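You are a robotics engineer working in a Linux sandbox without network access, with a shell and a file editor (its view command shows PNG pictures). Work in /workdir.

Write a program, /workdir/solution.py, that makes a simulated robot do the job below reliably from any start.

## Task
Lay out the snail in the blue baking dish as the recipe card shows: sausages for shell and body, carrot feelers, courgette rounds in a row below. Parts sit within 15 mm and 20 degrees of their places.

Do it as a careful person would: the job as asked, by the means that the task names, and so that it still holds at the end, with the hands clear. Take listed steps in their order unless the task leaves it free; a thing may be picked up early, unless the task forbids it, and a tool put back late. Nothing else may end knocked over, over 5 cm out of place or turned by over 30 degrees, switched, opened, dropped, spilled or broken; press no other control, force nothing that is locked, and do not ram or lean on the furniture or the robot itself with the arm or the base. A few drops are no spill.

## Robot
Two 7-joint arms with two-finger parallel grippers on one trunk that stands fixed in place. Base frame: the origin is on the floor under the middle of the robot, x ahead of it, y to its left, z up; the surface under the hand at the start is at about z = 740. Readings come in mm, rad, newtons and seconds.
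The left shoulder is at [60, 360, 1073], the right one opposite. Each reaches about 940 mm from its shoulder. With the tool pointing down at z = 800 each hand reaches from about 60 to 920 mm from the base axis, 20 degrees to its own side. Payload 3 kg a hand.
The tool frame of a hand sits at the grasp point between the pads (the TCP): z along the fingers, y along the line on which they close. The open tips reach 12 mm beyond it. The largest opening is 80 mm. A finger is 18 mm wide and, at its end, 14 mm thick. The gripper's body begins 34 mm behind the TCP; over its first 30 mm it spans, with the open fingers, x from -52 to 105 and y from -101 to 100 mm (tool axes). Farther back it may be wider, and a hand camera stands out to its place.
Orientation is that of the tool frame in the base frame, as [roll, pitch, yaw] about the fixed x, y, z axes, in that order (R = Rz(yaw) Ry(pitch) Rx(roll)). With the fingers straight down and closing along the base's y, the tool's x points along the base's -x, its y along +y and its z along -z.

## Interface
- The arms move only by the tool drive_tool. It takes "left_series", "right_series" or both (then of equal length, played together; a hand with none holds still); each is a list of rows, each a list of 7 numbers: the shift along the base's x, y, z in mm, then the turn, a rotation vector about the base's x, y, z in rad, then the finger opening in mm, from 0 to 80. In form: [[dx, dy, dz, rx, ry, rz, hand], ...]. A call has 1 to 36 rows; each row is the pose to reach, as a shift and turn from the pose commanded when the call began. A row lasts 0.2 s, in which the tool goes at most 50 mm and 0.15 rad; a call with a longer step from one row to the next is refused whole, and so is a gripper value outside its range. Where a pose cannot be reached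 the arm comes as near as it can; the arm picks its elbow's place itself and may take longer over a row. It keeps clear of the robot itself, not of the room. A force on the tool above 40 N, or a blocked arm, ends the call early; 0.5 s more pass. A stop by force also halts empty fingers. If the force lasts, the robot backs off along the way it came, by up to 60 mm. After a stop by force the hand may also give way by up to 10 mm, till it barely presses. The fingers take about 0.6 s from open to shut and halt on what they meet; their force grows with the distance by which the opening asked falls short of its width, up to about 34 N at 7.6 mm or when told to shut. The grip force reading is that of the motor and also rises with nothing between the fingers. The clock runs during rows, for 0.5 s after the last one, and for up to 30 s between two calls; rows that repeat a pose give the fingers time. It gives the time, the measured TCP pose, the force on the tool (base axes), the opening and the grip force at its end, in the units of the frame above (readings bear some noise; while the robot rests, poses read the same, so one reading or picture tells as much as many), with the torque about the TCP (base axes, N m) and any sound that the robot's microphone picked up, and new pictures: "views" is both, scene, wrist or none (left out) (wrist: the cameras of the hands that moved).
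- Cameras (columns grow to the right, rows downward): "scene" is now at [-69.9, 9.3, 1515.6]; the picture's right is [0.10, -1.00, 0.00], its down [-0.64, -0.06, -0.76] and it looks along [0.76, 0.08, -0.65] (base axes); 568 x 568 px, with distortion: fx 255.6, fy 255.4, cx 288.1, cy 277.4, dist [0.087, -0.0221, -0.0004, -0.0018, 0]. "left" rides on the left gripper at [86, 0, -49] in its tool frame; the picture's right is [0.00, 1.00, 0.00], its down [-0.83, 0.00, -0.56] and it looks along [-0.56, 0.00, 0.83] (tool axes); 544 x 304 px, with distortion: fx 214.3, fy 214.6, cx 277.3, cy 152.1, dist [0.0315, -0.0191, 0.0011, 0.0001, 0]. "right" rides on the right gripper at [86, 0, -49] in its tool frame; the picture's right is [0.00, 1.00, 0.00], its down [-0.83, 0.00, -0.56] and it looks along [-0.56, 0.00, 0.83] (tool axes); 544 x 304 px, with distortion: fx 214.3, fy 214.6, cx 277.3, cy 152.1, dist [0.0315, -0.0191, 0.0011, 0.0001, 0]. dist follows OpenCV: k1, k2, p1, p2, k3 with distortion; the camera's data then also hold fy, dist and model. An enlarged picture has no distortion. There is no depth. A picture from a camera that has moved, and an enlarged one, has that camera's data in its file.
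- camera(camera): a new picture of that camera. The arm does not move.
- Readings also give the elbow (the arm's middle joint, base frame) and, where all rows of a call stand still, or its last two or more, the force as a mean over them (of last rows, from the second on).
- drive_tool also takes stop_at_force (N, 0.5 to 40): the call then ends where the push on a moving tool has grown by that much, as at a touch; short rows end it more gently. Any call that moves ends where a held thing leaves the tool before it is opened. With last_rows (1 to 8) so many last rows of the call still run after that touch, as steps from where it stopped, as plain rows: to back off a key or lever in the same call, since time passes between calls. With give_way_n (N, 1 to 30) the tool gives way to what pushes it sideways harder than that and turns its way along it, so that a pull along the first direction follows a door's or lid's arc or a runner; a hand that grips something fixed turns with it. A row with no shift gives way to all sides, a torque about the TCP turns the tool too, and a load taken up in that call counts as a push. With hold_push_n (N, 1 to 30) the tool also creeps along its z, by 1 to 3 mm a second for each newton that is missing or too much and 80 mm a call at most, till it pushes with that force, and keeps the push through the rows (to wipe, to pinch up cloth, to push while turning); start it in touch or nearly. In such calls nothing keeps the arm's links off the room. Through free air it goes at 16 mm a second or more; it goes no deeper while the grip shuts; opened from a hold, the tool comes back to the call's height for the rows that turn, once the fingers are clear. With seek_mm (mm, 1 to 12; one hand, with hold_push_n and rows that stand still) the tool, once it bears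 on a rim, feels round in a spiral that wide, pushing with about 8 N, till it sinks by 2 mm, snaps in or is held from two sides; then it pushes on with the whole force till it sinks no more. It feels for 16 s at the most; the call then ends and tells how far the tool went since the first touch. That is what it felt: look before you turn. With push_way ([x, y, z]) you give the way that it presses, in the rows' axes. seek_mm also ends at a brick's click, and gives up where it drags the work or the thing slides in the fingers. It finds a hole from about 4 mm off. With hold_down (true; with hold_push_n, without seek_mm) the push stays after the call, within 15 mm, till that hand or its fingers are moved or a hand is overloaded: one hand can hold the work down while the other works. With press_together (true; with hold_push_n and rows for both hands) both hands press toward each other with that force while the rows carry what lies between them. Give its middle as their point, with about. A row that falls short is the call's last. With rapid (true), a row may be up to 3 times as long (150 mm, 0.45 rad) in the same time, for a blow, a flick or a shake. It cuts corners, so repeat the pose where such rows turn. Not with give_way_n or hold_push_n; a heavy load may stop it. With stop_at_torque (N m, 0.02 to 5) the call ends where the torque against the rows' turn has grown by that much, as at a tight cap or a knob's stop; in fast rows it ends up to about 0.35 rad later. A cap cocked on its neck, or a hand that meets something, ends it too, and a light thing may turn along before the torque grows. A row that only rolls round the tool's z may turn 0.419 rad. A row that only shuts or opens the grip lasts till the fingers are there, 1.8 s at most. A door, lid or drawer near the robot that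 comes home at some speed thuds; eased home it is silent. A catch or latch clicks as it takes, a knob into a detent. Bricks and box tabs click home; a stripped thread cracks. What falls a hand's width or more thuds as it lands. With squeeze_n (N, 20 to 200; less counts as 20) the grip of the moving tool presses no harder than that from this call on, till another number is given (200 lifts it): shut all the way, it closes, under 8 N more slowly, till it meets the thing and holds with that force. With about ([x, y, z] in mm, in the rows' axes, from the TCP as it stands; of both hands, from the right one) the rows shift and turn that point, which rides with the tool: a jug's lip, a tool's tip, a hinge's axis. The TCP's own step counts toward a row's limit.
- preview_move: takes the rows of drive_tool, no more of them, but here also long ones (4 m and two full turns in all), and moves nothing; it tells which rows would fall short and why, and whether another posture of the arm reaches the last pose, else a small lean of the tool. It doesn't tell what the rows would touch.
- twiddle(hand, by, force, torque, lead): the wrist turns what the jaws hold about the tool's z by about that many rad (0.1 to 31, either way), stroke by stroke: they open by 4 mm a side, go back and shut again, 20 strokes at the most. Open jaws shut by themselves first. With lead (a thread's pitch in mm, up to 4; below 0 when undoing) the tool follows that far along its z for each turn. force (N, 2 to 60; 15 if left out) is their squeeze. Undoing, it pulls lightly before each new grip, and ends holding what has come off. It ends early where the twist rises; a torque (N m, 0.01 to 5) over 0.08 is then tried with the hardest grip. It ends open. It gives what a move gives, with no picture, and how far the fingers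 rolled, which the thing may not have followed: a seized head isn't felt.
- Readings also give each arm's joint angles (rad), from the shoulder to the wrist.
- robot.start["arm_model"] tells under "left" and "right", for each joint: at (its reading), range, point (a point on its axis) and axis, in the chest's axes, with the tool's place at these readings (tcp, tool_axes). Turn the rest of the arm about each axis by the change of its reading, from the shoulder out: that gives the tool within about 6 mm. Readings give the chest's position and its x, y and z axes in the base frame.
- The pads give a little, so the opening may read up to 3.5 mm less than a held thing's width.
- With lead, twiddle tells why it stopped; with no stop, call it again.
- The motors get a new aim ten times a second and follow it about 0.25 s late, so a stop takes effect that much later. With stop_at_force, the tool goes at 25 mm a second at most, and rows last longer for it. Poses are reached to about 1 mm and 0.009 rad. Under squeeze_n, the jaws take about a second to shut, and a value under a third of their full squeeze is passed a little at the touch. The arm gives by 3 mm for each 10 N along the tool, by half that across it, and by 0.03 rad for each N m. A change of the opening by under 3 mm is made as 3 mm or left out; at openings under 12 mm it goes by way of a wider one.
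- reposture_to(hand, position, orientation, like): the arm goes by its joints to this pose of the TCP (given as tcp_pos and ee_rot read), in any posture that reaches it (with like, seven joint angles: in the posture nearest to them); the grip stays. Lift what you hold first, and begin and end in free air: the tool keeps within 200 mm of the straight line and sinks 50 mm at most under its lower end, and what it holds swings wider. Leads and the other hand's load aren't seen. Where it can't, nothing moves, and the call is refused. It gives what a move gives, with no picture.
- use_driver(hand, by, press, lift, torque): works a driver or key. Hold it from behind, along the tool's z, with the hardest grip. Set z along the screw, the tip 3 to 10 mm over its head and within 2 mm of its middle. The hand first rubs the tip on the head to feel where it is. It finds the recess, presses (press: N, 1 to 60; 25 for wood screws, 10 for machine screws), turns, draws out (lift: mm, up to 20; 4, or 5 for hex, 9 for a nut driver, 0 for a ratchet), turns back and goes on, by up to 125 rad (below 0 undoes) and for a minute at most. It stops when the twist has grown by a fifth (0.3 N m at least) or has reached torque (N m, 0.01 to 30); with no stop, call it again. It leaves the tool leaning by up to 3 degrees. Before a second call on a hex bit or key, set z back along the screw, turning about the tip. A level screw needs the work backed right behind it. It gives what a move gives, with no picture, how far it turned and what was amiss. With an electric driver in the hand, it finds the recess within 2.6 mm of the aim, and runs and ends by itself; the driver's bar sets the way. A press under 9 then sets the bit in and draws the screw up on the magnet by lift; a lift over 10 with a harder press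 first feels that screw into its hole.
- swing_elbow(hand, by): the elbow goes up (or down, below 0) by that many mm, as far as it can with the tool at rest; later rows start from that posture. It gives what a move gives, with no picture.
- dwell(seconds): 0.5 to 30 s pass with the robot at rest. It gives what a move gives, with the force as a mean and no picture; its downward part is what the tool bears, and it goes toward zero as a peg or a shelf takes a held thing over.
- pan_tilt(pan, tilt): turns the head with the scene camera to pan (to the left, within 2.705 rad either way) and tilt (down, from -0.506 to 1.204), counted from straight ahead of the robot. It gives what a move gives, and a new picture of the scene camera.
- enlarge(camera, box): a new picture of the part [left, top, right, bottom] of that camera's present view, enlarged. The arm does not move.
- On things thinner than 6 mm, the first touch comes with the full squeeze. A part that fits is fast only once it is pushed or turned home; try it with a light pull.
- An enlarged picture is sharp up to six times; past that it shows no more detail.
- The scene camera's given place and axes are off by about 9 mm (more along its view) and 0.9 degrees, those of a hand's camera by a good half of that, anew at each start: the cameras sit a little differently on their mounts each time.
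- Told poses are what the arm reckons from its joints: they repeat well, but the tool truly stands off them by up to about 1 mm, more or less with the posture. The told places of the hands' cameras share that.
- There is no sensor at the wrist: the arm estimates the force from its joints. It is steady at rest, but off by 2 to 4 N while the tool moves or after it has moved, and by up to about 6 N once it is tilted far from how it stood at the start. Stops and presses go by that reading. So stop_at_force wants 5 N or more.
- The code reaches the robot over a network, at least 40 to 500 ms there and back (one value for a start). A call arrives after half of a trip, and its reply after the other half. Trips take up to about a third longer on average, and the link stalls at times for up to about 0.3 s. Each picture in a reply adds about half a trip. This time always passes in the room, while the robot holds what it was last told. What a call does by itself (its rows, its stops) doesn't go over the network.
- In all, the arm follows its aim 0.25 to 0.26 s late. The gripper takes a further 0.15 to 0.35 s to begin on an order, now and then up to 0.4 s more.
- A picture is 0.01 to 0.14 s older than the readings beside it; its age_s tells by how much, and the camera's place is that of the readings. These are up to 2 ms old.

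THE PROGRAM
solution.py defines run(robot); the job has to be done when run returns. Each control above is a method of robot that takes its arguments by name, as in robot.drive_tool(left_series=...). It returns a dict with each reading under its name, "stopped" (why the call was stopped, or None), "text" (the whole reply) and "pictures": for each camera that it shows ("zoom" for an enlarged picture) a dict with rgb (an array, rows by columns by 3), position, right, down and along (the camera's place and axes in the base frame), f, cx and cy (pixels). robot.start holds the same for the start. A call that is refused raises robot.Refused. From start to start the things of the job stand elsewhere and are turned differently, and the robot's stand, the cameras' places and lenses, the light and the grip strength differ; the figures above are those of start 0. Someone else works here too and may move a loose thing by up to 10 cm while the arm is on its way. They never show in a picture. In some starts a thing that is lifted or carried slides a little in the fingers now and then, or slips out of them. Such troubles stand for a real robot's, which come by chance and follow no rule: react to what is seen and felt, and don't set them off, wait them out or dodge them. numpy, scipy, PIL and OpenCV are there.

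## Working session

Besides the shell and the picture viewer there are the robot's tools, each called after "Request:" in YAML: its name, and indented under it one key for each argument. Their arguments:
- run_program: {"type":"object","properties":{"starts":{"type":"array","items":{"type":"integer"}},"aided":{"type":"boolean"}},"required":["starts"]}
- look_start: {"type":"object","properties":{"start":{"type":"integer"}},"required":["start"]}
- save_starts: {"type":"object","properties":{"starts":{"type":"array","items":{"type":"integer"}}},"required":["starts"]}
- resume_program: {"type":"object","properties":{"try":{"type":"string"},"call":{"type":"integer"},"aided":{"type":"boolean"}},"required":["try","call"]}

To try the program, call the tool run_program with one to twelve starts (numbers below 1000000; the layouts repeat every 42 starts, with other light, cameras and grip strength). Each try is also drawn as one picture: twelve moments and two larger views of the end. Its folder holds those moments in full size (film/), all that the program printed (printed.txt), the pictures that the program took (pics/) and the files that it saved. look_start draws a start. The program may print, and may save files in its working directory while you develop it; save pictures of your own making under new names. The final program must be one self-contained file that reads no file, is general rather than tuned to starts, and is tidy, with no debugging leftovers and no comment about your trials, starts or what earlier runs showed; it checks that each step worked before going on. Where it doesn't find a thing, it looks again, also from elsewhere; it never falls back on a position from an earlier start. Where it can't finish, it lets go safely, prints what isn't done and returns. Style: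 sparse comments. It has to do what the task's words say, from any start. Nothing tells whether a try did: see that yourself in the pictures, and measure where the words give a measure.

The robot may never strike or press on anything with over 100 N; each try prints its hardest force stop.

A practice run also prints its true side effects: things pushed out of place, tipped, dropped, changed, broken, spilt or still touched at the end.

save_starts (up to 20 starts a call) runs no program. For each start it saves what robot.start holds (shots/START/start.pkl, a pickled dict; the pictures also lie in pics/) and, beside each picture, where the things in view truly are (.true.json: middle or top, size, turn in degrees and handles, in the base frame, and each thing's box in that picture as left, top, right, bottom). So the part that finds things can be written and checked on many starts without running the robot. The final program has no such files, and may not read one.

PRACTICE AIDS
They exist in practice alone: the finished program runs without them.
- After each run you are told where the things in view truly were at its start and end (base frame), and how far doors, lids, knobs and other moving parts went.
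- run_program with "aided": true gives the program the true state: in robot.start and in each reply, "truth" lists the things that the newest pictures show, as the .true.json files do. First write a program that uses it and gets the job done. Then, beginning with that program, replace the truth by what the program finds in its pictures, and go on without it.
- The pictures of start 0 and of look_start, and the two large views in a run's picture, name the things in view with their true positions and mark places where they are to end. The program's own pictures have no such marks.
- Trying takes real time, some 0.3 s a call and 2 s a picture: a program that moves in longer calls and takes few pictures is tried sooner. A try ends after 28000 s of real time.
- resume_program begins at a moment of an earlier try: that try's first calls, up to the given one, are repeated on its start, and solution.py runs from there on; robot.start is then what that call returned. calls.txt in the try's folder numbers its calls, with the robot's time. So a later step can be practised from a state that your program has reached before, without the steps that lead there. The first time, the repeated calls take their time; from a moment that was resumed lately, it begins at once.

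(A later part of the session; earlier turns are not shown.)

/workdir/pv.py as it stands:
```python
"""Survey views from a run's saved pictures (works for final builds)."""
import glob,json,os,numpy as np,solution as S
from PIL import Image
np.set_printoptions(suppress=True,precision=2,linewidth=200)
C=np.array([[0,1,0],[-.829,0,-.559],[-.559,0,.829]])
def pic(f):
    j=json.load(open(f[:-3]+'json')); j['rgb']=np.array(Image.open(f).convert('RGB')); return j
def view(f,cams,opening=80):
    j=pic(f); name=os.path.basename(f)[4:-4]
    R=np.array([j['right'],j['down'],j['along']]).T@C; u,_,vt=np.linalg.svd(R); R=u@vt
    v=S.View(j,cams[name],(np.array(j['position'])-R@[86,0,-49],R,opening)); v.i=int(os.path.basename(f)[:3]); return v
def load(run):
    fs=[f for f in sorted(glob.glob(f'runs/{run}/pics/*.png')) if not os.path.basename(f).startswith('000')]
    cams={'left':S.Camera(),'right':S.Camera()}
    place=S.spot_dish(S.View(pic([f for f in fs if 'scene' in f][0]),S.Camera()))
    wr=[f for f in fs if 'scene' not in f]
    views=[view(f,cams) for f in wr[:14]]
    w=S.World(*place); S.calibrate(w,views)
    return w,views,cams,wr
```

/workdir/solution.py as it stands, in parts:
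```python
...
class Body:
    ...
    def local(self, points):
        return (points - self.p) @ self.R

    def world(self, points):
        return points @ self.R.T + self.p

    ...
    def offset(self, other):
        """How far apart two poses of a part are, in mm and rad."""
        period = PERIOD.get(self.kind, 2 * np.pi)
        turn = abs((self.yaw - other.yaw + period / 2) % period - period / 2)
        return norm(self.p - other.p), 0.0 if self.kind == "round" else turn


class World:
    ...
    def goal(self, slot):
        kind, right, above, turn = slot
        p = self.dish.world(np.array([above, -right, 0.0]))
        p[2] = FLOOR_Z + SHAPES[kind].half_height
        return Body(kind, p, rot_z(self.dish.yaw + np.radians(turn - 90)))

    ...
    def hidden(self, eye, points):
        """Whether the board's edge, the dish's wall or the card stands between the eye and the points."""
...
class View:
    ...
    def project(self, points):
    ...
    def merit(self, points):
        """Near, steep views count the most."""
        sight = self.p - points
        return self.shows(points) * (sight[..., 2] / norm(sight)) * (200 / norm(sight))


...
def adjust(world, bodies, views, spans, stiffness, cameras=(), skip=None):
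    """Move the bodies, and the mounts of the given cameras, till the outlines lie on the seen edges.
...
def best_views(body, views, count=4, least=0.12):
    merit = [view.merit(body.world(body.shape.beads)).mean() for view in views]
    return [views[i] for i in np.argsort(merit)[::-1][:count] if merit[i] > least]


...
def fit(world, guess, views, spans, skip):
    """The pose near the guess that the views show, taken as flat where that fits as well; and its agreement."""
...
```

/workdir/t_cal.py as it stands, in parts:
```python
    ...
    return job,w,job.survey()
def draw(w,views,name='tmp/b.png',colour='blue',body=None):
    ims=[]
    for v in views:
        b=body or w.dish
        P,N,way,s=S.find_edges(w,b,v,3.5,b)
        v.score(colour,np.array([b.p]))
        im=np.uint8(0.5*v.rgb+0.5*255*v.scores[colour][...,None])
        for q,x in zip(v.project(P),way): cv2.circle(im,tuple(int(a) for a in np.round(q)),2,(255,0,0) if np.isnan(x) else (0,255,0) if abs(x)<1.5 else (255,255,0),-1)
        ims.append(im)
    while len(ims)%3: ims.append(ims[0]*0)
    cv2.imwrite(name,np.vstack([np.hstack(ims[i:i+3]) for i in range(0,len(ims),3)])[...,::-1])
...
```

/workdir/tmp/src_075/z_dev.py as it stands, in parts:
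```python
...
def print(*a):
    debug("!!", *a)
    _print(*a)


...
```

Request:
run_program:
  starts: [376,378,379,380,381,382,383,384,386,387,388,418]

```text
start 376: the program ran to its end; ended at 636 s after 186 calls; force stops 0; side effects: none; picture: runs/076_start376/film.png
truly, at the start (base frame, mm): tight curled sausage middle [473.0, 142.0, 749.0], turned 156.0 degrees; horseshoe sausage middle [718.0, 221.0, 761.0], turned -147.0 degrees; short curved sausage middle [520.0, 278.0, 761.0], turned 19.0 degrees; short curved sausage middle [815.0, 410.0, 758.0], turned -153.0 degrees; long curved sausage middle [632.0, 352.0, 761.0], turned -49.0 degrees; long curved sausage middle [582.0, 193.0, 761.0], turned 179.0 degrees; straight sausage middle [541.0, -442.0, 761.0], turned -13.0 degrees; straight sausage middle [822.0, -405.0, 761.0], turned 5.0 degrees; carrot stick middle [833.0, -286.0, 758.0], turned 125.0 degrees; carrot stick middle [800.0, -352.0, 758.0], turned -90.0 degrees; courgette round middle [741.0, -330.0, 759.0], turned 112.0 degrees; courgette round middle [664.0, -369.0, 759.0], turned -20.0 degrees; courgette round middle [736.0, -398.0, 759.0], turned 89.0 degrees; courgette round middle [744.0, -467.0, 756.0], turned -173.0 degrees; courgette round middle [489.0, -97.0, 754.0], turned 110.0 degrees; courgette round middle [484.0, -204.0, 753.0], turned 93.0 degrees
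truly, at the end (base frame, mm): tight curled sausage middle [701.0, -7.0, 767.0], turned -178.0 degrees; horseshoe sausage middle [687.0, 34.0, 767.0], turned 0.0 degrees; short curved sausage middle [743.0, -28.0, 767.0], turned -136.0 degrees; short curved sausage middle [665.0, -32.0, 767.0], turned 136.0 degrees; long curved sausage middle [737.0, 60.0, 767.0], turned -45.0 degrees; long curved sausage middle [639.0, 63.0, 767.0], turned 42.0 degrees; straight sausage middle [619.0, -43.0, 767.0], turned 90.0 degrees; straight sausage middle [658.0, -116.0, 767.0], turned -22.0 degrees; carrot stick middle [745.0, -116.0, 764.0], turned -162.0 degrees; carrot stick middle [731.0, -167.0, 764.0], turned 140.0 degrees; courgette round middle [577.0, -30.0, 765.0], turned 110.0 degrees; courgette round middle [576.0, 19.0, 765.0], turned -20.0 degrees; courgette round middle [576.0, 70.0, 765.0], turned 86.0 degrees; courgette round middle [575.0, 119.0, 765.0], turned 34.0 degrees; courgette round middle [575.0, -129.0, 765.0], turned 139.0 degrees; courgette round middle [576.0, -80.0, 765.0], turned 124.0 degrees
Every part of the snail is in its place.

start 378: the program ran to its end; ended at 599 s after 187 calls; force stops 0; side effects: none; picture: runs/076_start378/film.png
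truly, at the start (base frame, mm): tight curled sausage middle [489.0, 475.0, 753.0], turned 84.0 degrees; horseshoe sausage middle [740.0, 325.0, 761.0], turned 0.0 degrees; short curved sausage middle [467.0, 315.0, 753.0], turned 172.0 degrees; short curved sausage middle [795.0, 480.0, 761.0], turned 120.0 degrees; long curved sausage middle [720.0, 453.0, 761.0], turned -104.0 degrees; long curved sausage middle [554.0, 397.0, 761.0], turned 28.0 degrees; straight sausage middle [549.0, -256.0, 761.0], turned -130.0 degrees; straight sausage middle [740.0, -322.0, 761.0], turned 0.0 degrees; carrot stick middle [698.0, -373.0, 754.0], turned 127.0 degrees; carrot stick middle [837.0, -218.0, 758.0], turned 41.0 degrees; courgette round middle [773.0, -173.0, 759.0], turned -42.0 degrees; courgette round middle [634.0, -295.0, 759.0], turned 100.0 degrees; courgette round middle [678.0, -170.0, 759.0], turned 95.0 degrees; courgette round middle [828.0, -332.0, 759.0], turned 49.0 degrees; courgette round middle [605.0, -175.0, 759.0], turned 110.0 degrees; courgette round middle [603.0, -372.0, 754.0], turned -147.0 degrees
truly, at the end (base frame, mm): tight curled sausage middle [706.0, 96.0, 767.0], turned -173.0 degrees; horseshoe sausage middle [688.0, 136.0, 767.0], turned 1.0 degrees; short curved sausage middle [667.0, 71.0, 767.0], turned 136.0 degrees; short curved sausage middle [745.0, 72.0, 767.0], turned -134.0 degrees; long curved sausage middle [737.0, 160.0, 767.0], turned -44.0 degrees; long curved sausage middle [637.0, 161.0, 767.0], turned 46.0 degrees; straight sausage middle [619.0, 58.0, 767.0], turned -90.0 degrees; straight sausage middle [658.0, -15.0, 767.0], turned -22.0 degrees; carrot stick middle [732.0, -67.0, 764.0], turned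 140.0 degrees; carrot stick middle [742.0, -16.0, 764.0], turned 18.0 degrees; courgette round middle [578.0, 71.0, 765.0], turned 33.0 degrees; courgette round middle [573.0, 122.0, 765.0], turned -131.0 degrees; courgette round middle [578.0, -29.0, 765.0], turned -154.0 degrees; courgette round middle [575.0, 220.0, 765.0], turned 144.0 degrees; courgette round middle [577.0, -78.0, 765.0], turned -146.0 degrees; courgette round middle [577.0, 171.0, 765.0], turned 160.0 degrees
Trouble: the left hand didn't get there: stopped in row 2 (left hand): the held thing left the tool; the commanded pose is now the measured one.
Every part of the snail is in its place.

start 379: the program ran to its end; ended at 712 s after 240 calls; force stops 0; side effects: none; picture: runs/076_start379/film.png
truly, at the start (base frame, mm): tight curled sausage middle [532.0, 265.0, 752.0], turned 86.0 degrees; horseshoe sausage middle [877.0, 540.0, 761.0], turned -136.0 degrees; short curved sausage middle [545.0, 379.0, 760.0], turned 24.0 degrees; short curved sausage middle [715.0, 433.0, 761.0], turned 86.0 degrees; long curved sausage middle [736.0, 556.0, 759.0], turned 101.0 degrees; long curved sausage middle [591.0, 503.0, 761.0], turned 69.0 degrees; straight sausage middle [514.0, -194.0, 749.0], turned -72.0 degrees; straight sausage middle [790.0, -272.0, 761.0], turned 0.0 degrees; carrot stick middle [901.0, -190.0, 755.0], turned 31.0 degrees; carrot stick middle [703.0, -322.0, 746.0], turned -170.0 degrees; courgette round middle [784.0, -107.0, 759.0], turned -13.0 degrees; courgette round middle [879.0, -268.0, 759.0], turned 147.0 degrees; courgette round middle [720.0, -125.0, 759.0], turned 10.0 degrees; courgette round middle [772.0, -205.0, 759.0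], turned 0.0 degrees; courgette round middle [516.0, -89.0, 747.0], turned -38.0 degrees; courgette round middle [657.0, -216.0, 759.0], turned 160.0 degrees
truly, at the end (base frame, mm): tight curled sausage middle [754.0, 141.0, 767.0], turned 179.0 degrees; horseshoe sausage middle [738.0, 183.0, 767.0], turned 2.0 degrees; short curved sausage middle [713.0, 121.0, 767.0], turned 134.0 degrees; short curved sausage middle [795.0, 120.0, 767.0], turned -134.0 degrees; long curved sausage middle [688.0, 206.0, 767.0], turned 45.0 degrees; long curved sausage middle [789.0, 209.0, 767.0], turned -45.0 degrees; straight sausage middle [670.0, 105.0, 767.0], turned -90.0 degrees; straight sausage middle [709.0, 32.0, 767.0], turned -22.0 degrees; carrot stick middle [792.0, 33.0, 764.0], turned 18.0 degrees; carrot stick middle [784.0, -20.0, 764.0], turned 141.0 degrees; courgette round middle [627.0, 118.0, 765.0], turned 131.0 degrees; courgette round middle [625.0, 269.0, 765.0], turned -131.0 degrees; courgette round middle [626.0, 69.0, 765.0], turned 113.0 degrees; courgette round middle [626.0, 222.0, 765.0], turned 23.0 degrees; courgette round middle [623.0, 21.0, 765.0], turned -97.0 degrees; courgette round middle [626.0, 170.0, 765.0], turned -71.0 degrees
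Trouble: something seems to have moved.
Every part of the snail is in its place.

start 380: the program ran to its end; ended at 787 s after 243 calls; force stops 0; side effects: none; picture: runs/076_start380/film.png
truly, at the start (base frame, mm): tight curled sausage middle [473.0, 236.0, 749.0], turned -47.0 degrees; horseshoe sausage middle [708.0, 317.0, 761.0], turned -4.0 degrees; short curved sausage middle [628.0, 498.0, 761.0], turned -125.0 degrees; short curved sausage middle [808.0, 458.0, 761.0], turned 24.0 degrees; long curved sausage middle [714.0, 418.0, 761.0], turned -112.0 degrees; long curved sausage middle [449.0, 329.0, 749.0], turned 98.0 degrees; straight sausage middle [572.0, -304.0, 761.0], turned -168.0 degrees; straight sausage middle [716.0, -376.0, 757.0], turned 129.0 degrees; carrot stick middle [800.0, -172.0, 758.0], turned -90.0 degrees; carrot stick middle [830.0, -337.0, 758.0], turned 8.0 degrees; courgette round middle [757.0, -277.0, 759.0], turned -104.0 degrees; courgette round middle [856.0, -206.0, 753.0], turned 147.0 degrees; courgette round middle [847.0, -294.0, 755.0], turned -91.0 degrees; courgette round middle [698.0, -261.0, 759.0], turned 120.0 degrees; courgette round middle [622.0, -162.0, 759.0], turned 22.0 degrees; courgette round middle [605.0, -247.0, 759.0], turned 160.0 degrees
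truly, at the end (base frame, mm): tight curled sausage middle [705.0, 91.0, 767.0], turned -175.0 degrees; horseshoe sausage middle [688.0, 133.0, 767.0], turned 2.0 degrees; short curved sausage middle [663.0, 70.0, 767.0], turned 134.0 degrees; short curved sausage middle [747.0, 69.0, 767.0], turned -133.0 degrees; long curved sausage middle [739.0, 158.0, 767.0], turned -45.0 degrees; long curved sausage middle [637.0, 158.0, 767.0], turned 45.0 degrees; straight sausage middle [619.0, 57.0, 767.0], turned -90.0 degrees; straight sausage middle [657.0, -16.0, 767.0], turned 158.0 degrees; carrot stick middle [742.0, -16.0, 764.0], turned -163.0 degrees; carrot stick middle [732.0, -67.0, 764.0], turned 140.0 degrees; courgette round middle [576.0, 119.0, 765.0], turned -36.0 degrees; courgette round middle [573.0, 172.0, 765.0], turned 113.0 degrees; courgette round middle [574.0, 220.0, 765.0], turned 10.0 degrees; courgette round middle [575.0, 72.0, 765.0], turned -130.0 degrees; courgette round middle [575.0, -81.0, 765.0], turned 143.0 degrees; courgette round middle [577.0, 20.0, 765.0], turned 57.0 degrees
Trouble: something seems to have moved.
Trouble: something seems to have moved.
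Every part of the snail is in its place.

start 381: the program ran to its end; ended at 580 s after 194 calls; force stops 0; side effects: none; picture: runs/076_start381/film.png
truly, at the start (base frame, mm): tight curled sausage middle [625.0, 376.0, 761.0], turned -155.0 degrees; horseshoe sausage middle [757.0, 353.0, 761.0], turned 178.0 degrees; short curved sausage middle [593.0, 475.0, 761.0], turned -3.0 degrees; short curved sausage middle [805.0, 549.0, 761.0], turned -167.0 degrees; long curved sausage middle [750.0, 464.0, 761.0], turned -165.0 degrees; long curved sausage middle [489.0, 419.0, 755.0], turned -93.0 degrees; straight sausage middle [516.0, -242.0, 761.0], turned -161.0 degrees; straight sausage middle [755.0, -307.0, 761.0], turned -56.0 degrees; carrot stick middle [853.0, -176.0, 753.0], turned -116.0 degrees; carrot stick middle [704.0, -122.0, 758.0], turned -143.0 degrees; courgette round middle [766.0, -131.0, 759.0], turned -154.0 degrees; courgette round middle [735.0, -197.0, 759.0], turned -40.0 degrees; courgette round middle [852.0, -243.0, 754.0], turned -99.0 degrees; courgette round middle [662.0, -286.0, 759.0], turned 155.0 degrees; courgette round middle [473.0, -149.0, 747.0], turned 35.0 degrees; courgette round middle [477.0, -65.0, 747.0], turned -100.0 degrees
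truly, at the end (base frame, mm): tight curled sausage middle [705.0, 144.0, 767.0], turned -179.0 degrees; horseshoe sausage middle [688.0, 184.0, 767.0], turned 0.0 degrees; short curved sausage middle [744.0, 120.0, 767.0], turned -135.0 degrees; short curved sausage middle [667.0, 119.0, 767.0], turned 137.0 degrees; long curved sausage middle [735.0, 210.0, 767.0], turned -44.0 degrees; long curved sausage middle [638.0, 209.0, 767.0], turned 45.0 degrees; straight sausage middle [617.0, 108.0, 767.0], turned -90.0 degrees; straight sausage middle [657.0, 35.0, 767.0], turned 158.0 degrees; carrot stick middle [730.0, -16.0, 764.0], turned -40.0 degrees; carrot stick middle [742.0, 34.0, 764.0], turned -162.0 degrees; courgette round middle [577.0, 120.0, 765.0], turned -79.0 degrees; courgette round middle [577.0, 169.0, 765.0], turned -36.0 degrees; courgette round middle [575.0, 271.0, 765.0], turned -27.0 degrees; courgette round middle [577.0, 220.0, 765.0], turned -117.0 degrees; courgette round middle [573.0, 72.0, 765.0], turned 176.0 degrees; courgette round middle [577.0, 20.0, 765.0], turned 120.0 degrees
Every part of the snail is in its place.

start 382: the program ran to its end; ended at 723 s after 216 calls; force stops 0; side effects: none; picture: runs/076_start382/film.png
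truly, at the start (base frame, mm): tight curled sausage middle [567.0, 501.0, 761.0], turned 75.0 degrees; horseshoe sausage middle [790.0, 425.0, 761.0], turned 0.0 degrees; short curved sausage middle [665.0, 435.0, 761.0], turned -32.0 degrees; short curved sausage middle [775.0, 597.0, 761.0], turned 84.0 degrees; long curved sausage middle [800.0, 502.0, 761.0], turned 0.0 degrees; long curved sausage middle [668.0, 583.0, 761.0], turned -178.0 degrees; straight sausage middle [504.0, -128.0, 749.0], turned -109.0 degrees; straight sausage middle [807.0, -254.0, 761.0], turned -149.0 degrees; carrot stick middle [911.0, -231.0, 746.0], turned 77.0 degrees; carrot stick middle [886.0, -122.0, 758.0], turned -109.0 degrees; courgette round middle [819.0, -80.0, 759.0], turned -20.0 degrees; courgette round middle [822.0, -171.0, 759.0], turned -148.0 degrees; courgette round middle [720.0, -75.0, 759.0], turned 10.0 degrees; courgette round middle [709.0, -256.0, 759.0], turned 94.0 degrees; courgette round middle [655.0, -75.0, 759.0], turned 110.0 degrees; courgette round middle [664.0, -134.0, 759.0], turned -18.0 degrees
truly, at the end (base frame, mm): tight curled sausage middle [750.0, 192.0, 767.0], turned 176.0 degrees; horseshoe sausage middle [738.0, 234.0, 767.0], turned -1.0 degrees; short curved sausage middle [792.0, 172.0, 767.0], turned -135.0 degrees; short curved sausage middle [715.0, 168.0, 767.0], turned 136.0 degrees; long curved sausage middle [788.0, 259.0, 767.0], turned -46.0 degrees; long curved sausage middle [685.0, 256.0, 767.0], turned 47.0 degrees; straight sausage middle [669.0, 158.0, 767.0], turned -90.0 degrees; straight sausage middle [707.0, 84.0, 767.0], turned -22.0 degrees; carrot stick middle [782.0, 33.0, 764.0], turned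 140.0 degrees; carrot stick middle [791.0, 84.0, 764.0], turned -162.0 degrees; courgette round middle [623.0, 222.0, 765.0], turned -44.0 degrees; courgette round middle [626.0, 270.0, 765.0], turned -62.0 degrees; courgette round middle [627.0, 118.0, 765.0], turned 83.0 degrees; courgette round middle [625.0, 320.0, 765.0], turned 140.0 degrees; courgette round middle [625.0, 18.0, 765.0], turned -132.0 degrees; courgette round middle [627.0, 167.0, 765.0], turned -26.0 degrees
Every part of the snail is in its place.

start 383: the program ran to its end; ended at 616 s after 203 calls; force stops 0; side effects: none; picture: runs/076_start383/film.png
truly, at the start (base frame, mm): tight curled sausage middle [508.0, 505.0, 761.0], turned 94.0 degrees; horseshoe sausage middle [740.0, 375.0, 761.0], turned 0.0 degrees; short curved sausage middle [472.0, 319.0, 753.0], turned -164.0 degrees; short curved sausage middle [673.0, 445.0, 761.0], turned 3.0 degrees; long curved sausage middle [835.0, 398.0, 761.0], turned 106.0 degrees; long curved sausage middle [587.0, 562.0, 754.0], turned 5.0 degrees; straight sausage middle [541.0, -165.0, 761.0], turned -88.0 degrees; straight sausage middle [740.0, -272.0, 761.0], turned 0.0 degrees; carrot stick middle [794.0, -333.0, 746.0], turned -158.0 degrees; carrot stick middle [856.0, -277.0, 754.0], turned 151.0 degrees; courgette round middle [672.0, -322.0, 754.0], turned -75.0 degrees; courgette round middle [824.0, -193.0, 759.0], turned -111.0 degrees; courgette round middle [670.0, -125.0, 759.0], turned 10.0 degrees; courgette round middle [700.0, -227.0, 759.0], turned -105.0 degrees; courgette round middle [588.0, -104.0, 759.0], turned -178.0 degrees; courgette round middle [454.0, -144.0, 747.0],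 turned 9.0 degrees
truly, at the end (base frame, mm): tight curled sausage middle [704.0, 146.0, 767.0], turned 180.0 degrees; horseshoe sausage middle [688.0, 185.0, 767.0], turned 0.0 degrees; short curved sausage middle [667.0, 119.0, 767.0], turned 136.0 degrees; short curved sausage middle [741.0, 119.0, 767.0], turned -136.0 degrees; long curved sausage middle [739.0, 206.0, 767.0], turned -46.0 degrees; long curved sausage middle [638.0, 211.0, 767.0], turned 44.0 degrees; straight sausage middle [620.0, 106.0, 767.0], turned -90.0 degrees; straight sausage middle [659.0, 34.0, 767.0], turned -22.0 degrees; carrot stick middle [732.0, -18.0, 764.0], turned 140.0 degrees; carrot stick middle [742.0, 34.0, 764.0], turned -162.0 degrees; courgette round middle [575.0, 270.0, 765.0], turned -31.0 degrees; courgette round middle [579.0, 218.0, 765.0], turned -20.0 degrees; courgette round middle [574.0, 71.0, 765.0], turned 70.0 degrees; courgette round middle [577.0, 169.0, 765.0], turned -119.0 degrees; courgette round middle [576.0, -30.0, 765.0], turned -55.0 degrees; courgette round middle [577.0, 119.0, 765.0], turned -108.0 degrees
Every part of the snail is in its place.

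start 384: the program ran to its end; ended at 553 s after 193 calls; force stops 0; side effects: none; picture: runs/076_start384/film.png
truly, at the start (base frame, mm): tight curled sausage middle [481.0, 199.0, 754.0], turned 171.0 degrees; horseshoe sausage middle [799.0, 225.0, 761.0], turned 9.0 degrees; short curved sausage middle [465.0, 138.0, 749.0], turned -114.0 degrees; short curved sausage middle [710.0, 362.0, 761.0], turned 26.0 degrees; long curved sausage middle [750.0, 302.0, 761.0], turned 0.0 degrees; long curved sausage middle [533.0, 300.0, 761.0], turned 154.0 degrees; straight sausage middle [556.0, -443.0, 761.0], turned 50.0 degrees; straight sausage middle [798.0, -426.0, 761.0], turned 147.0 degrees; carrot stick middle [800.0, -272.0, 758.0], turned -90.0 degrees; carrot stick middle [833.0, -353.0, 758.0], turned 58.0 degrees; courgette round middle [637.0, -370.0, 759.0], turned -44.0 degrees; courgette round middle [735.0, -347.0, 759.0], turned -40.0 degrees; courgette round middle [659.0, -264.0, 759.0], turned 44.0 degrees; courgette round middle [654.0, -468.0, 755.0], turned -1.0 degrees; courgette round middle [488.0, -184.0, 754.0], turned 159.0 degrees; courgette round middle [472.0, -245.0, 747.0], turned 66.0 degrees
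truly, at the end (base frame, mm): tight curled sausage middle [704.0, -6.0, 767.0], turned 179.0 degrees; horseshoe sausage middle [688.0, 34.0, 767.0], turned -1.0 degrees; short curved sausage middle [665.0, -29.0, 767.0], turned 135.0 degrees; short curved sausage middle [743.0, -31.0, 767.0], turned -135.0 degrees; long curved sausage middle [737.0, 59.0, 767.0], turned -46.0 degrees; long curved sausage middle [637.0, 59.0, 767.0], turned 45.0 degrees; straight sausage middle [618.0, -42.0, 767.0], turned 90.0 degrees; straight sausage middle [657.0, -116.0, 767.0], turned -22.0 degrees; carrot stick middle [741.0, -116.0, 764.0], turned -162.0 degrees; carrot stick middle [731.0, -167.0, 764.0], turned -40.0 degrees; courgette round middle [572.0, 21.0, 765.0], turned 150.0 degrees; courgette round middle [576.0, 69.0, 765.0], turned 35.0 degrees; courgette round middle [576.0, -31.0, 765.0], turned 78.0 degrees; courgette round middle [574.0, 119.0, 765.0], turned -162.0 degrees; courgette round middle [575.0, -130.0, 765.0], turned 168.0 degrees; courgette round middle [575.0, -80.0, 765.0], turned -151.0 degrees
Trouble: the right hand didn't get there: stopped in row 2 (right hand): the held thing left the tool; the commanded pose is now the measured one.
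Every part of the snail is in its place.

start 386: the program ran to its end; ended at 621 s after 205 calls; force stops 0; side effects: none; picture: runs/076_start386/film.png
truly, at the start (base frame, mm): tight curled sausage middle [534.0, 450.0, 761.0], turned -135.0 degrees; horseshoe sausage middle [737.0, 477.0, 761.0], turned -77.0 degrees; short curved sausage middle [446.0, 327.0, 749.0], turned -161.0 degrees; short curved sausage middle [633.0, 522.0, 761.0], turned 25.0 degrees; long curved sausage middle [853.0, 516.0, 757.0], turned 107.0 degrees; long curved sausage middle [614.0, 616.0, 754.0], turned -4.0 degrees; straight sausage middle [533.0, -202.0, 761.0], turned 91.0 degrees; straight sausage middle [714.0, -234.0, 761.0], turned 110.0 degrees; carrot stick middle [810.0, -144.0, 758.0], turned -35.0 degrees; carrot stick middle [837.0, -68.0, 758.0], turned -113.0 degrees; courgette round middle [650.0, -209.0, 759.0], turned -62.0 degrees; courgette round middle [793.0, -248.0, 759.0], turned -42.0 degrees; courgette round middle [737.0, -148.0, 759.0], turned -19.0 degrees; courgette round middle [730.0, -60.0, 759.0], turned -33.0 degrees; courgette round middle [459.0, -3.0, 747.0], turned -93.0 degrees; courgette round middle [465.0, -85.0, 747.0], turned 7.0 degrees
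truly, at the end (base frame, mm): tight curled sausage middle [704.0, 192.0, 767.0], turned -179.0 degrees; horseshoe sausage middle [689.0, 235.0, 767.0], turned 1.0 degrees; short curved sausage middle [744.0, 170.0, 767.0], turned -136.0 degrees; short curved sausage middle [666.0, 168.0, 767.0], turned 134.0 degrees; long curved sausage middle [735.0, 262.0, 767.0], turned -46.0 degrees; long curved sausage middle [639.0, 258.0, 767.0], turned 45.0 degrees; straight sausage middle [620.0, 155.0, 767.0], turned 90.0 degrees; straight sausage middle [658.0, 82.0, 767.0], turned -22.0 degrees; carrot stick middle [742.0, 84.0, 764.0], turned 18.0 degrees; carrot stick middle [731.0, 33.0, 764.0], turned 140.0 degrees; courgette round middle [575.0, 269.0, 765.0], turned 107.0 degrees; courgette round middle [574.0, 320.0, 765.0], turned -105.0 degrees; courgette round middle [573.0, 220.0, 765.0], turned 105.0 degrees; courgette round middle [578.0, 169.0, 765.0], turned 81.0 degrees; courgette round middle [575.0, 19.0, 765.0], turned 135.0 degrees; courgette round middle [573.0, 121.0, 765.0], turned -27.0 degrees
Every part of the snail is in its place.

start 387: the program ran to its end; ended at 590 s after 202 calls; force stops 0; side effects: none; picture: runs/076_start387/film.png
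truly, at the start (base frame, mm): tight curled sausage middle [464.0, 222.0, 749.0], turned 174.0 degrees; horseshoe sausage middle [740.0, 275.0, 761.0], turned 0.0 degrees; short curved sausage middle [523.0, 322.0, 761.0], turned 66.0 degrees; short curved sausage middle [821.0, 427.0, 761.0], turned -45.0 degrees; long curved sausage middle [698.0, 340.0, 761.0], turned 167.0 degrees; long curved sausage middle [591.0, 463.0, 759.0], turned 101.0 degrees; straight sausage middle [570.0, -403.0, 761.0], turned -45.0 degrees; straight sausage middle [773.0, -404.0, 761.0], turned 115.0 degrees; carrot stick middle [800.0, -222.0, 758.0], turned -90.0 degrees; carrot stick middle [865.0, -379.0, 746.0], turned -115.0 degrees; courgette round middle [852.0, -240.0, 754.0], turned -176.0 degrees; courgette round middle [678.0, -220.0, 759.0], turned 125.0 degrees; courgette round middle [674.0, -294.0, 759.0], turned 175.0 degrees; courgette round middle [849.0, -317.0, 755.0], turned -95.0 degrees; courgette round middle [581.0, -240.0, 759.0], turned -2.0 degrees; courgette round middle [605.0, -297.0, 759.0], turned 160.0 degrees
truly, at the end (base frame, mm): tight curled sausage middle [700.0, 41.0, 767.0], turned 177.0 degrees; horseshoe sausage middle [688.0, 83.0, 767.0], turned 1.0 degrees; short curved sausage middle [744.0, 21.0, 767.0], turned -135.0 degrees; short curved sausage middle [666.0, 15.0, 767.0], turned 136.0 degrees; long curved sausage middle [739.0, 108.0, 767.0], turned -45.0 degrees; long curved sausage middle [640.0, 109.0, 767.0], turned 44.0 degrees; straight sausage middle [620.0, 6.0, 767.0], turned -90.0 degrees; straight sausage middle [659.0, -66.0, 767.0], turned -22.0 degrees; carrot stick middle [742.0, -67.0, 764.0], turned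 -162.0 degrees; carrot stick middle [733.0, -120.0, 764.0], turned 140.0 degrees; courgette round middle [577.0, 117.0, 765.0], turned 22.0 degrees; courgette round middle [576.0, -29.0, 765.0], turned -1.0 degrees; courgette round middle [574.0, 70.0, 765.0], turned -84.0 degrees; courgette round middle [576.0, 168.0, 765.0], turned -102.0 degrees; courgette round middle [578.0, -82.0, 765.0], turned -43.0 degrees; courgette round middle [577.0, 19.0, 765.0], turned 88.0 degrees
Every part of the snail is in its place.

start 388: the program ran to its end; ended at 602 s after 183 calls; force stops 0; side effects: none; picture: runs/076_start388/film.png
truly, at the start (base frame, mm): tight curled sausage middle [561.0, 268.0, 761.0], turned 36.0 degrees; horseshoe sausage middle [702.0, 296.0, 761.0], turned 44.0 degrees; short curved sausage middle [583.0, 415.0, 761.0], turned 108.0 degrees; short curved sausage middle [888.0, 448.0, 761.0], turned -67.0 degrees; long curved sausage middle [801.0, 432.0, 761.0], turned 81.0 degrees; long curved sausage middle [671.0, 429.0, 761.0], turned -59.0 degrees; straight sausage middle [559.0, -327.0, 761.0], turned 171.0 degrees; straight sausage middle [769.0, -419.0, 759.0], turned 111.0 degrees; carrot stick middle [839.0, -365.0, 758.0], turned -93.0 degrees; carrot stick middle [901.0, -338.0, 755.0], turned -168.0 degrees; courgette round middle [785.0, -225.0, 759.0], turned -90.0 degrees; courgette round middle [755.0, -293.0, 759.0], turned 8.0 degrees; courgette round middle [690.0, -386.0, 759.0], turned -21.0 degrees; courgette round middle [862.0, -237.0, 759.0], turned 128.0 degrees; courgette round middle [516.0, -178.0, 747.0], turned -91.0 degrees; courgette round middle [655.0, -297.0, 759.0],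 turned 160.0 degrees
truly, at the end (base frame, mm): tight curled sausage middle [752.0, 45.0, 767.0], turned -177.0 degrees; horseshoe sausage middle [738.0, 86.0, 767.0], turned 0.0 degrees; short curved sausage middle [792.0, 24.0, 767.0], turned -134.0 degrees; short curved sausage middle [715.0, 22.0, 767.0], turned 134.0 degrees; long curved sausage middle [788.0, 111.0, 767.0], turned -45.0 degrees; long curved sausage middle [689.0, 111.0, 767.0], turned 44.0 degrees; straight sausage middle [668.0, 6.0, 767.0], turned 90.0 degrees; straight sausage middle [709.0, -67.0, 767.0], turned 158.0 degrees; carrot stick middle [791.0, -66.0, 764.0], turned -162.0 degrees; carrot stick middle [783.0, -118.0, 764.0], turned 140.0 degrees; courgette round middle [622.0, -26.0, 765.0], turned 142.0 degrees; courgette round middle [627.0, 70.0, 765.0], turned 96.0 degrees; courgette round middle [626.0, 170.0, 765.0], turned -27.0 degrees; courgette round middle [627.0, 119.0, 765.0], turned -149.0 degrees; courgette round middle [625.0, -129.0, 765.0], turned 152.0 degrees; courgette round middle [628.0, 20.0, 765.0], turned -127.0 degrees
Every part of the snail is in its place.

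start 418: the program ran to its end; ended at 583 s after 194 calls; force stops 0; side effects: none; picture: runs/076_start418/film.png
truly, at the start (base frame, mm): tight curled sausage middle [473.0, 142.0, 749.0], turned 156.0 degrees; horseshoe sausage middle [718.0, 221.0, 761.0], turned -147.0 degrees; short curved sausage middle [520.0, 278.0, 761.0], turned 19.0 degrees; short curved sausage middle [815.0, 410.0, 758.0], turned -153.0 degrees; long curved sausage middle [632.0, 352.0, 761.0], turned -49.0 degrees; long curved sausage middle [582.0, 193.0, 761.0], turned 179.0 degrees; straight sausage middle [541.0, -442.0, 761.0], turned -13.0 degrees; straight sausage middle [822.0, -405.0, 761.0], turned 5.0 degrees; carrot stick middle [833.0, -286.0, 758.0], turned 125.0 degrees; carrot stick middle [800.0, -352.0, 758.0], turned -90.0 degrees; courgette round middle [741.0, -330.0, 759.0], turned 112.0 degrees; courgette round middle [664.0, -369.0, 759.0], turned -20.0 degrees; courgette round middle [736.0, -398.0, 759.0], turned 89.0 degrees; courgette round middle [744.0, -467.0, 756.0], turned -173.0 degrees; courgette round middle [489.0, -97.0, 754.0], turned 110.0 degrees; courgette round middle [484.0, -204.0, 753.0], turned 93.0 degrees
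truly, at the end (base frame, mm): tight curled sausage middle [703.0, -8.0, 767.0], turned 179.0 degrees; horseshoe sausage middle [690.0, 34.0, 767.0], turned 0.0 degrees; short curved sausage middle [746.0, -28.0, 767.0], turned -134.0 degrees; short curved sausage middle [667.0, -33.0, 767.0], turned 135.0 degrees; long curved sausage middle [738.0, 61.0, 767.0], turned -46.0 degrees; long curved sausage middle [642.0, 63.0, 767.0], turned 43.0 degrees; straight sausage middle [621.0, -43.0, 767.0], turned 89.0 degrees; straight sausage middle [660.0, -118.0, 767.0], turned -22.0 degrees; carrot stick middle [747.0, -117.0, 764.0], turned -162.0 degrees; carrot stick middle [733.0, -168.0, 764.0], turned 140.0 degrees; courgette round middle [578.0, -30.0, 765.0], turned 116.0 degrees; courgette round middle [578.0, 19.0, 765.0], turned 68.0 degrees; courgette round middle [574.0, 72.0, 765.0], turned 21.0 degrees; courgette round middle [577.0, 119.0, 765.0], turned 50.0 degrees; courgette round middle [576.0, -131.0, 765.0], turned 135.0 degrees; courgette round middle [576.0, -79.0, 765.0], turned 57.0 degrees
Every part of the snail is in its place.
```

```bash
cd /workdir && export OMP_NUM_THREADS=1 && cmp solution.py tmp/final_076.py && cat > t_last.py <<'E'
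import pv,numpy as np,solution as S,cv2,sys
tiles=[]
for n in (376,378,379,380,381,382,383,384,386,387,388,418):
    w,views,cams,wr=pv.load(f'076_start{n}')
    last=[pv.view(f,cams,50) for f in wr[-6:]]
    S.adjust(w,[w.dish],last,(8,5,3,2),S.sliding)
    xs,ys=np.meshgrid(150-np.arange(300.),205-np.arange(410.),indexing='ij')
    pts=w.dish.world(np.stack([xs,ys,0*xs],-1)); pts[...,2]=771
    ws=[(v.merit(pts)*~w.hidden(v.p,pts.reshape(-1,3)).reshape(xs.shape))**8+1e-12 for v in last]
    im=0
    for k,v in zip(ws,last):
        px=v.project(pts).astype(np.float32); im=im+k[...,None]*cv2.remap(v.rgb[...,::-1].copy(),px[...,0],px[...,1],cv2.INTER_CUBIC)
    im=np.uint8(im/sum(ws)[...,None]); errs=[]
    for slot in S.SLOTS:
        g=w.goal(slot); l=w.dish.local(g.p); cv2.circle(im,(int(205-l[1]),int(150-l[0])),2,(0,0,255),-1)
        if slot[0]=='round':
            f,q=S.fit(w,g,S.best_views(g,last,least=0.3),(9,6,4,3,2),g); errs.append((f.offset(g)[0],q))
    print(n,'rounds: max off %.1f mm, least agreement %.2f'%(max(e[0] for e in errs),min(e[1] for e in errs)),flush=True)
    cv2.putText(im,str(n),(4,14),0,0.5,(0,255,255),1); tiles.append(im)
cv2.imwrite('tmp/b.png',np.vstack([np.hstack(tiles[i:i+3]) for i in range(0,12,3)]))
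E
python t_last.py 2>&1 | grep -v Warn
python - <<'E'
import glob,cv2,numpy as np,os
rows=[]
for n in (378,384):
    c=[l.split() for l in open(f'/workdir/runs/076_start{n}/calls.txt')]
    t=[float(x[1]) for x in c]; d=np.diff([0]+t)
    print(n,' '.join(f'{i+1}:{x:.1f}' for i,x in enumerate(d) if i>18 and x<1.3))
E
```

```text
376 rounds: max off 2.7 mm, least agreement 0.85
378 rounds: max off 3.2 mm, least agreement 0.86
379 rounds: max off 3.7 mm, least agreement 0.82
380 rounds: max off 3.9 mm, least agreement 0.78
381 rounds: max off 2.6 mm, least agreement 0.83
382 rounds: max off 3.9 mm, least agreement 0.80
383 rounds: max off 4.4 mm, least agreement 0.75
384 rounds: max off 2.5 mm, least agreement 0.85
386 rounds: max off 3.5 mm, least agreement 0.80
387 rounds: max off 3.4 mm, least agreement 0.78
388 rounds: max off 4.4 mm, least agreement 0.84
418 rounds: max off 3.3 mm, least agreement 0.88
378 68:1.3 90:1.0 130:1.3 133:1.1
384 26:1.2 33:1.2 34:1.3 39:1.2 42:1.3 48:1.2 56:1.3 63:1.2 71:1.2 84:0.8 87:1.0 95:0.8 97:0.8 105:0.8 108:1.2 117:1.2 118:0.8 126:0.7 134:0.8 142:1.1 143:0.8 146:1.3 158:0.7 161:1.2 165:1.3 166:0.8 174:1.2 177:1.2 181:1.2 184:1.1
```

View /workdir/tmp/b.png

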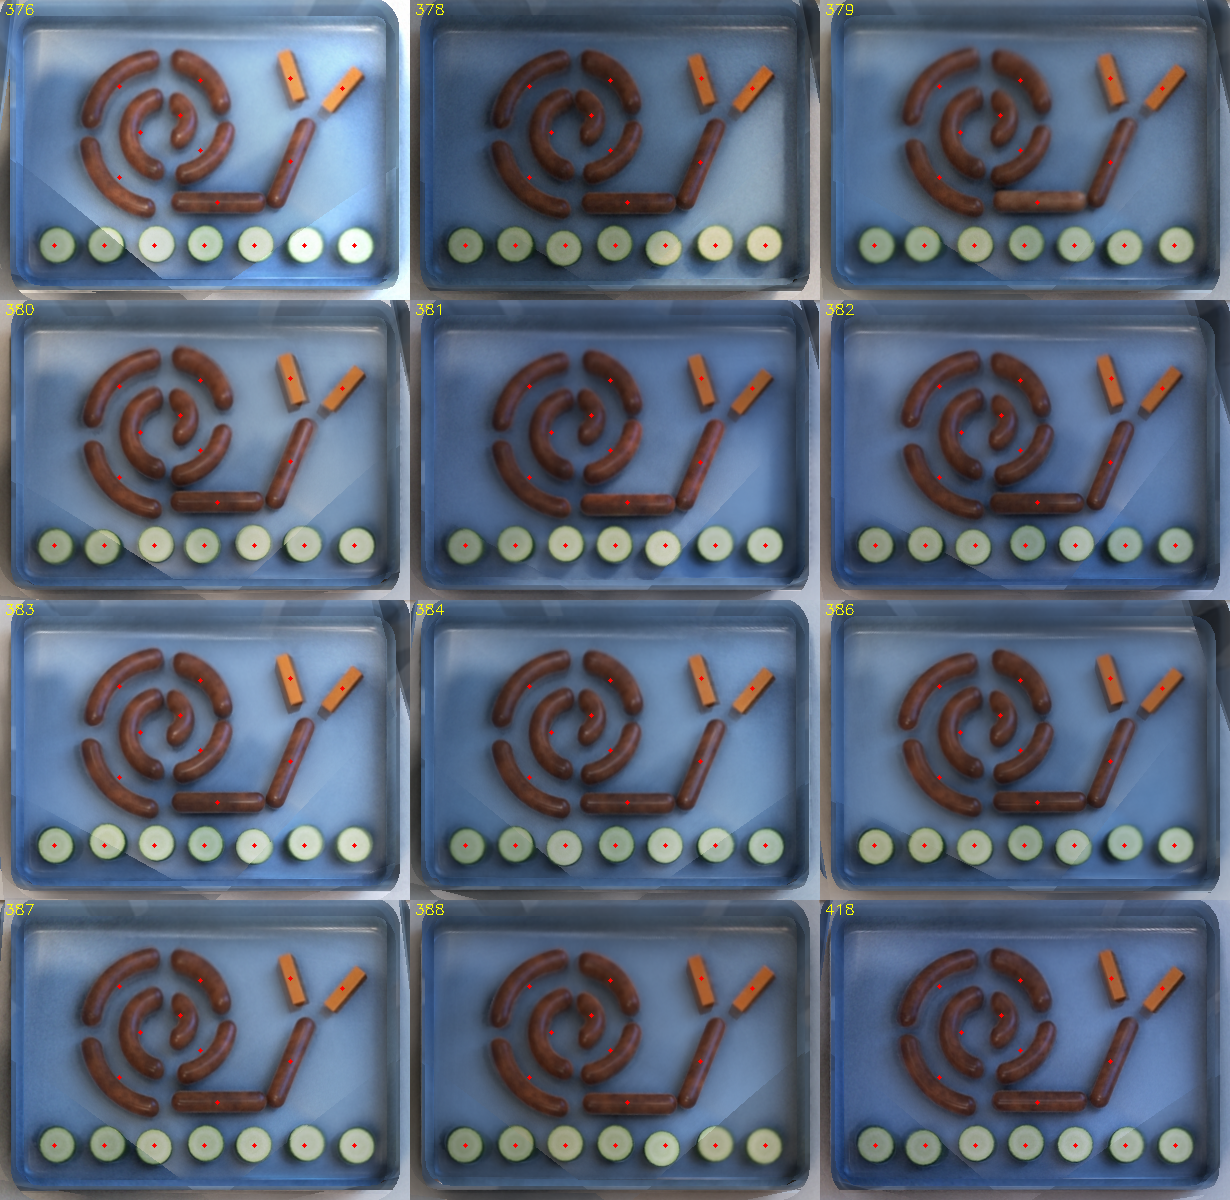

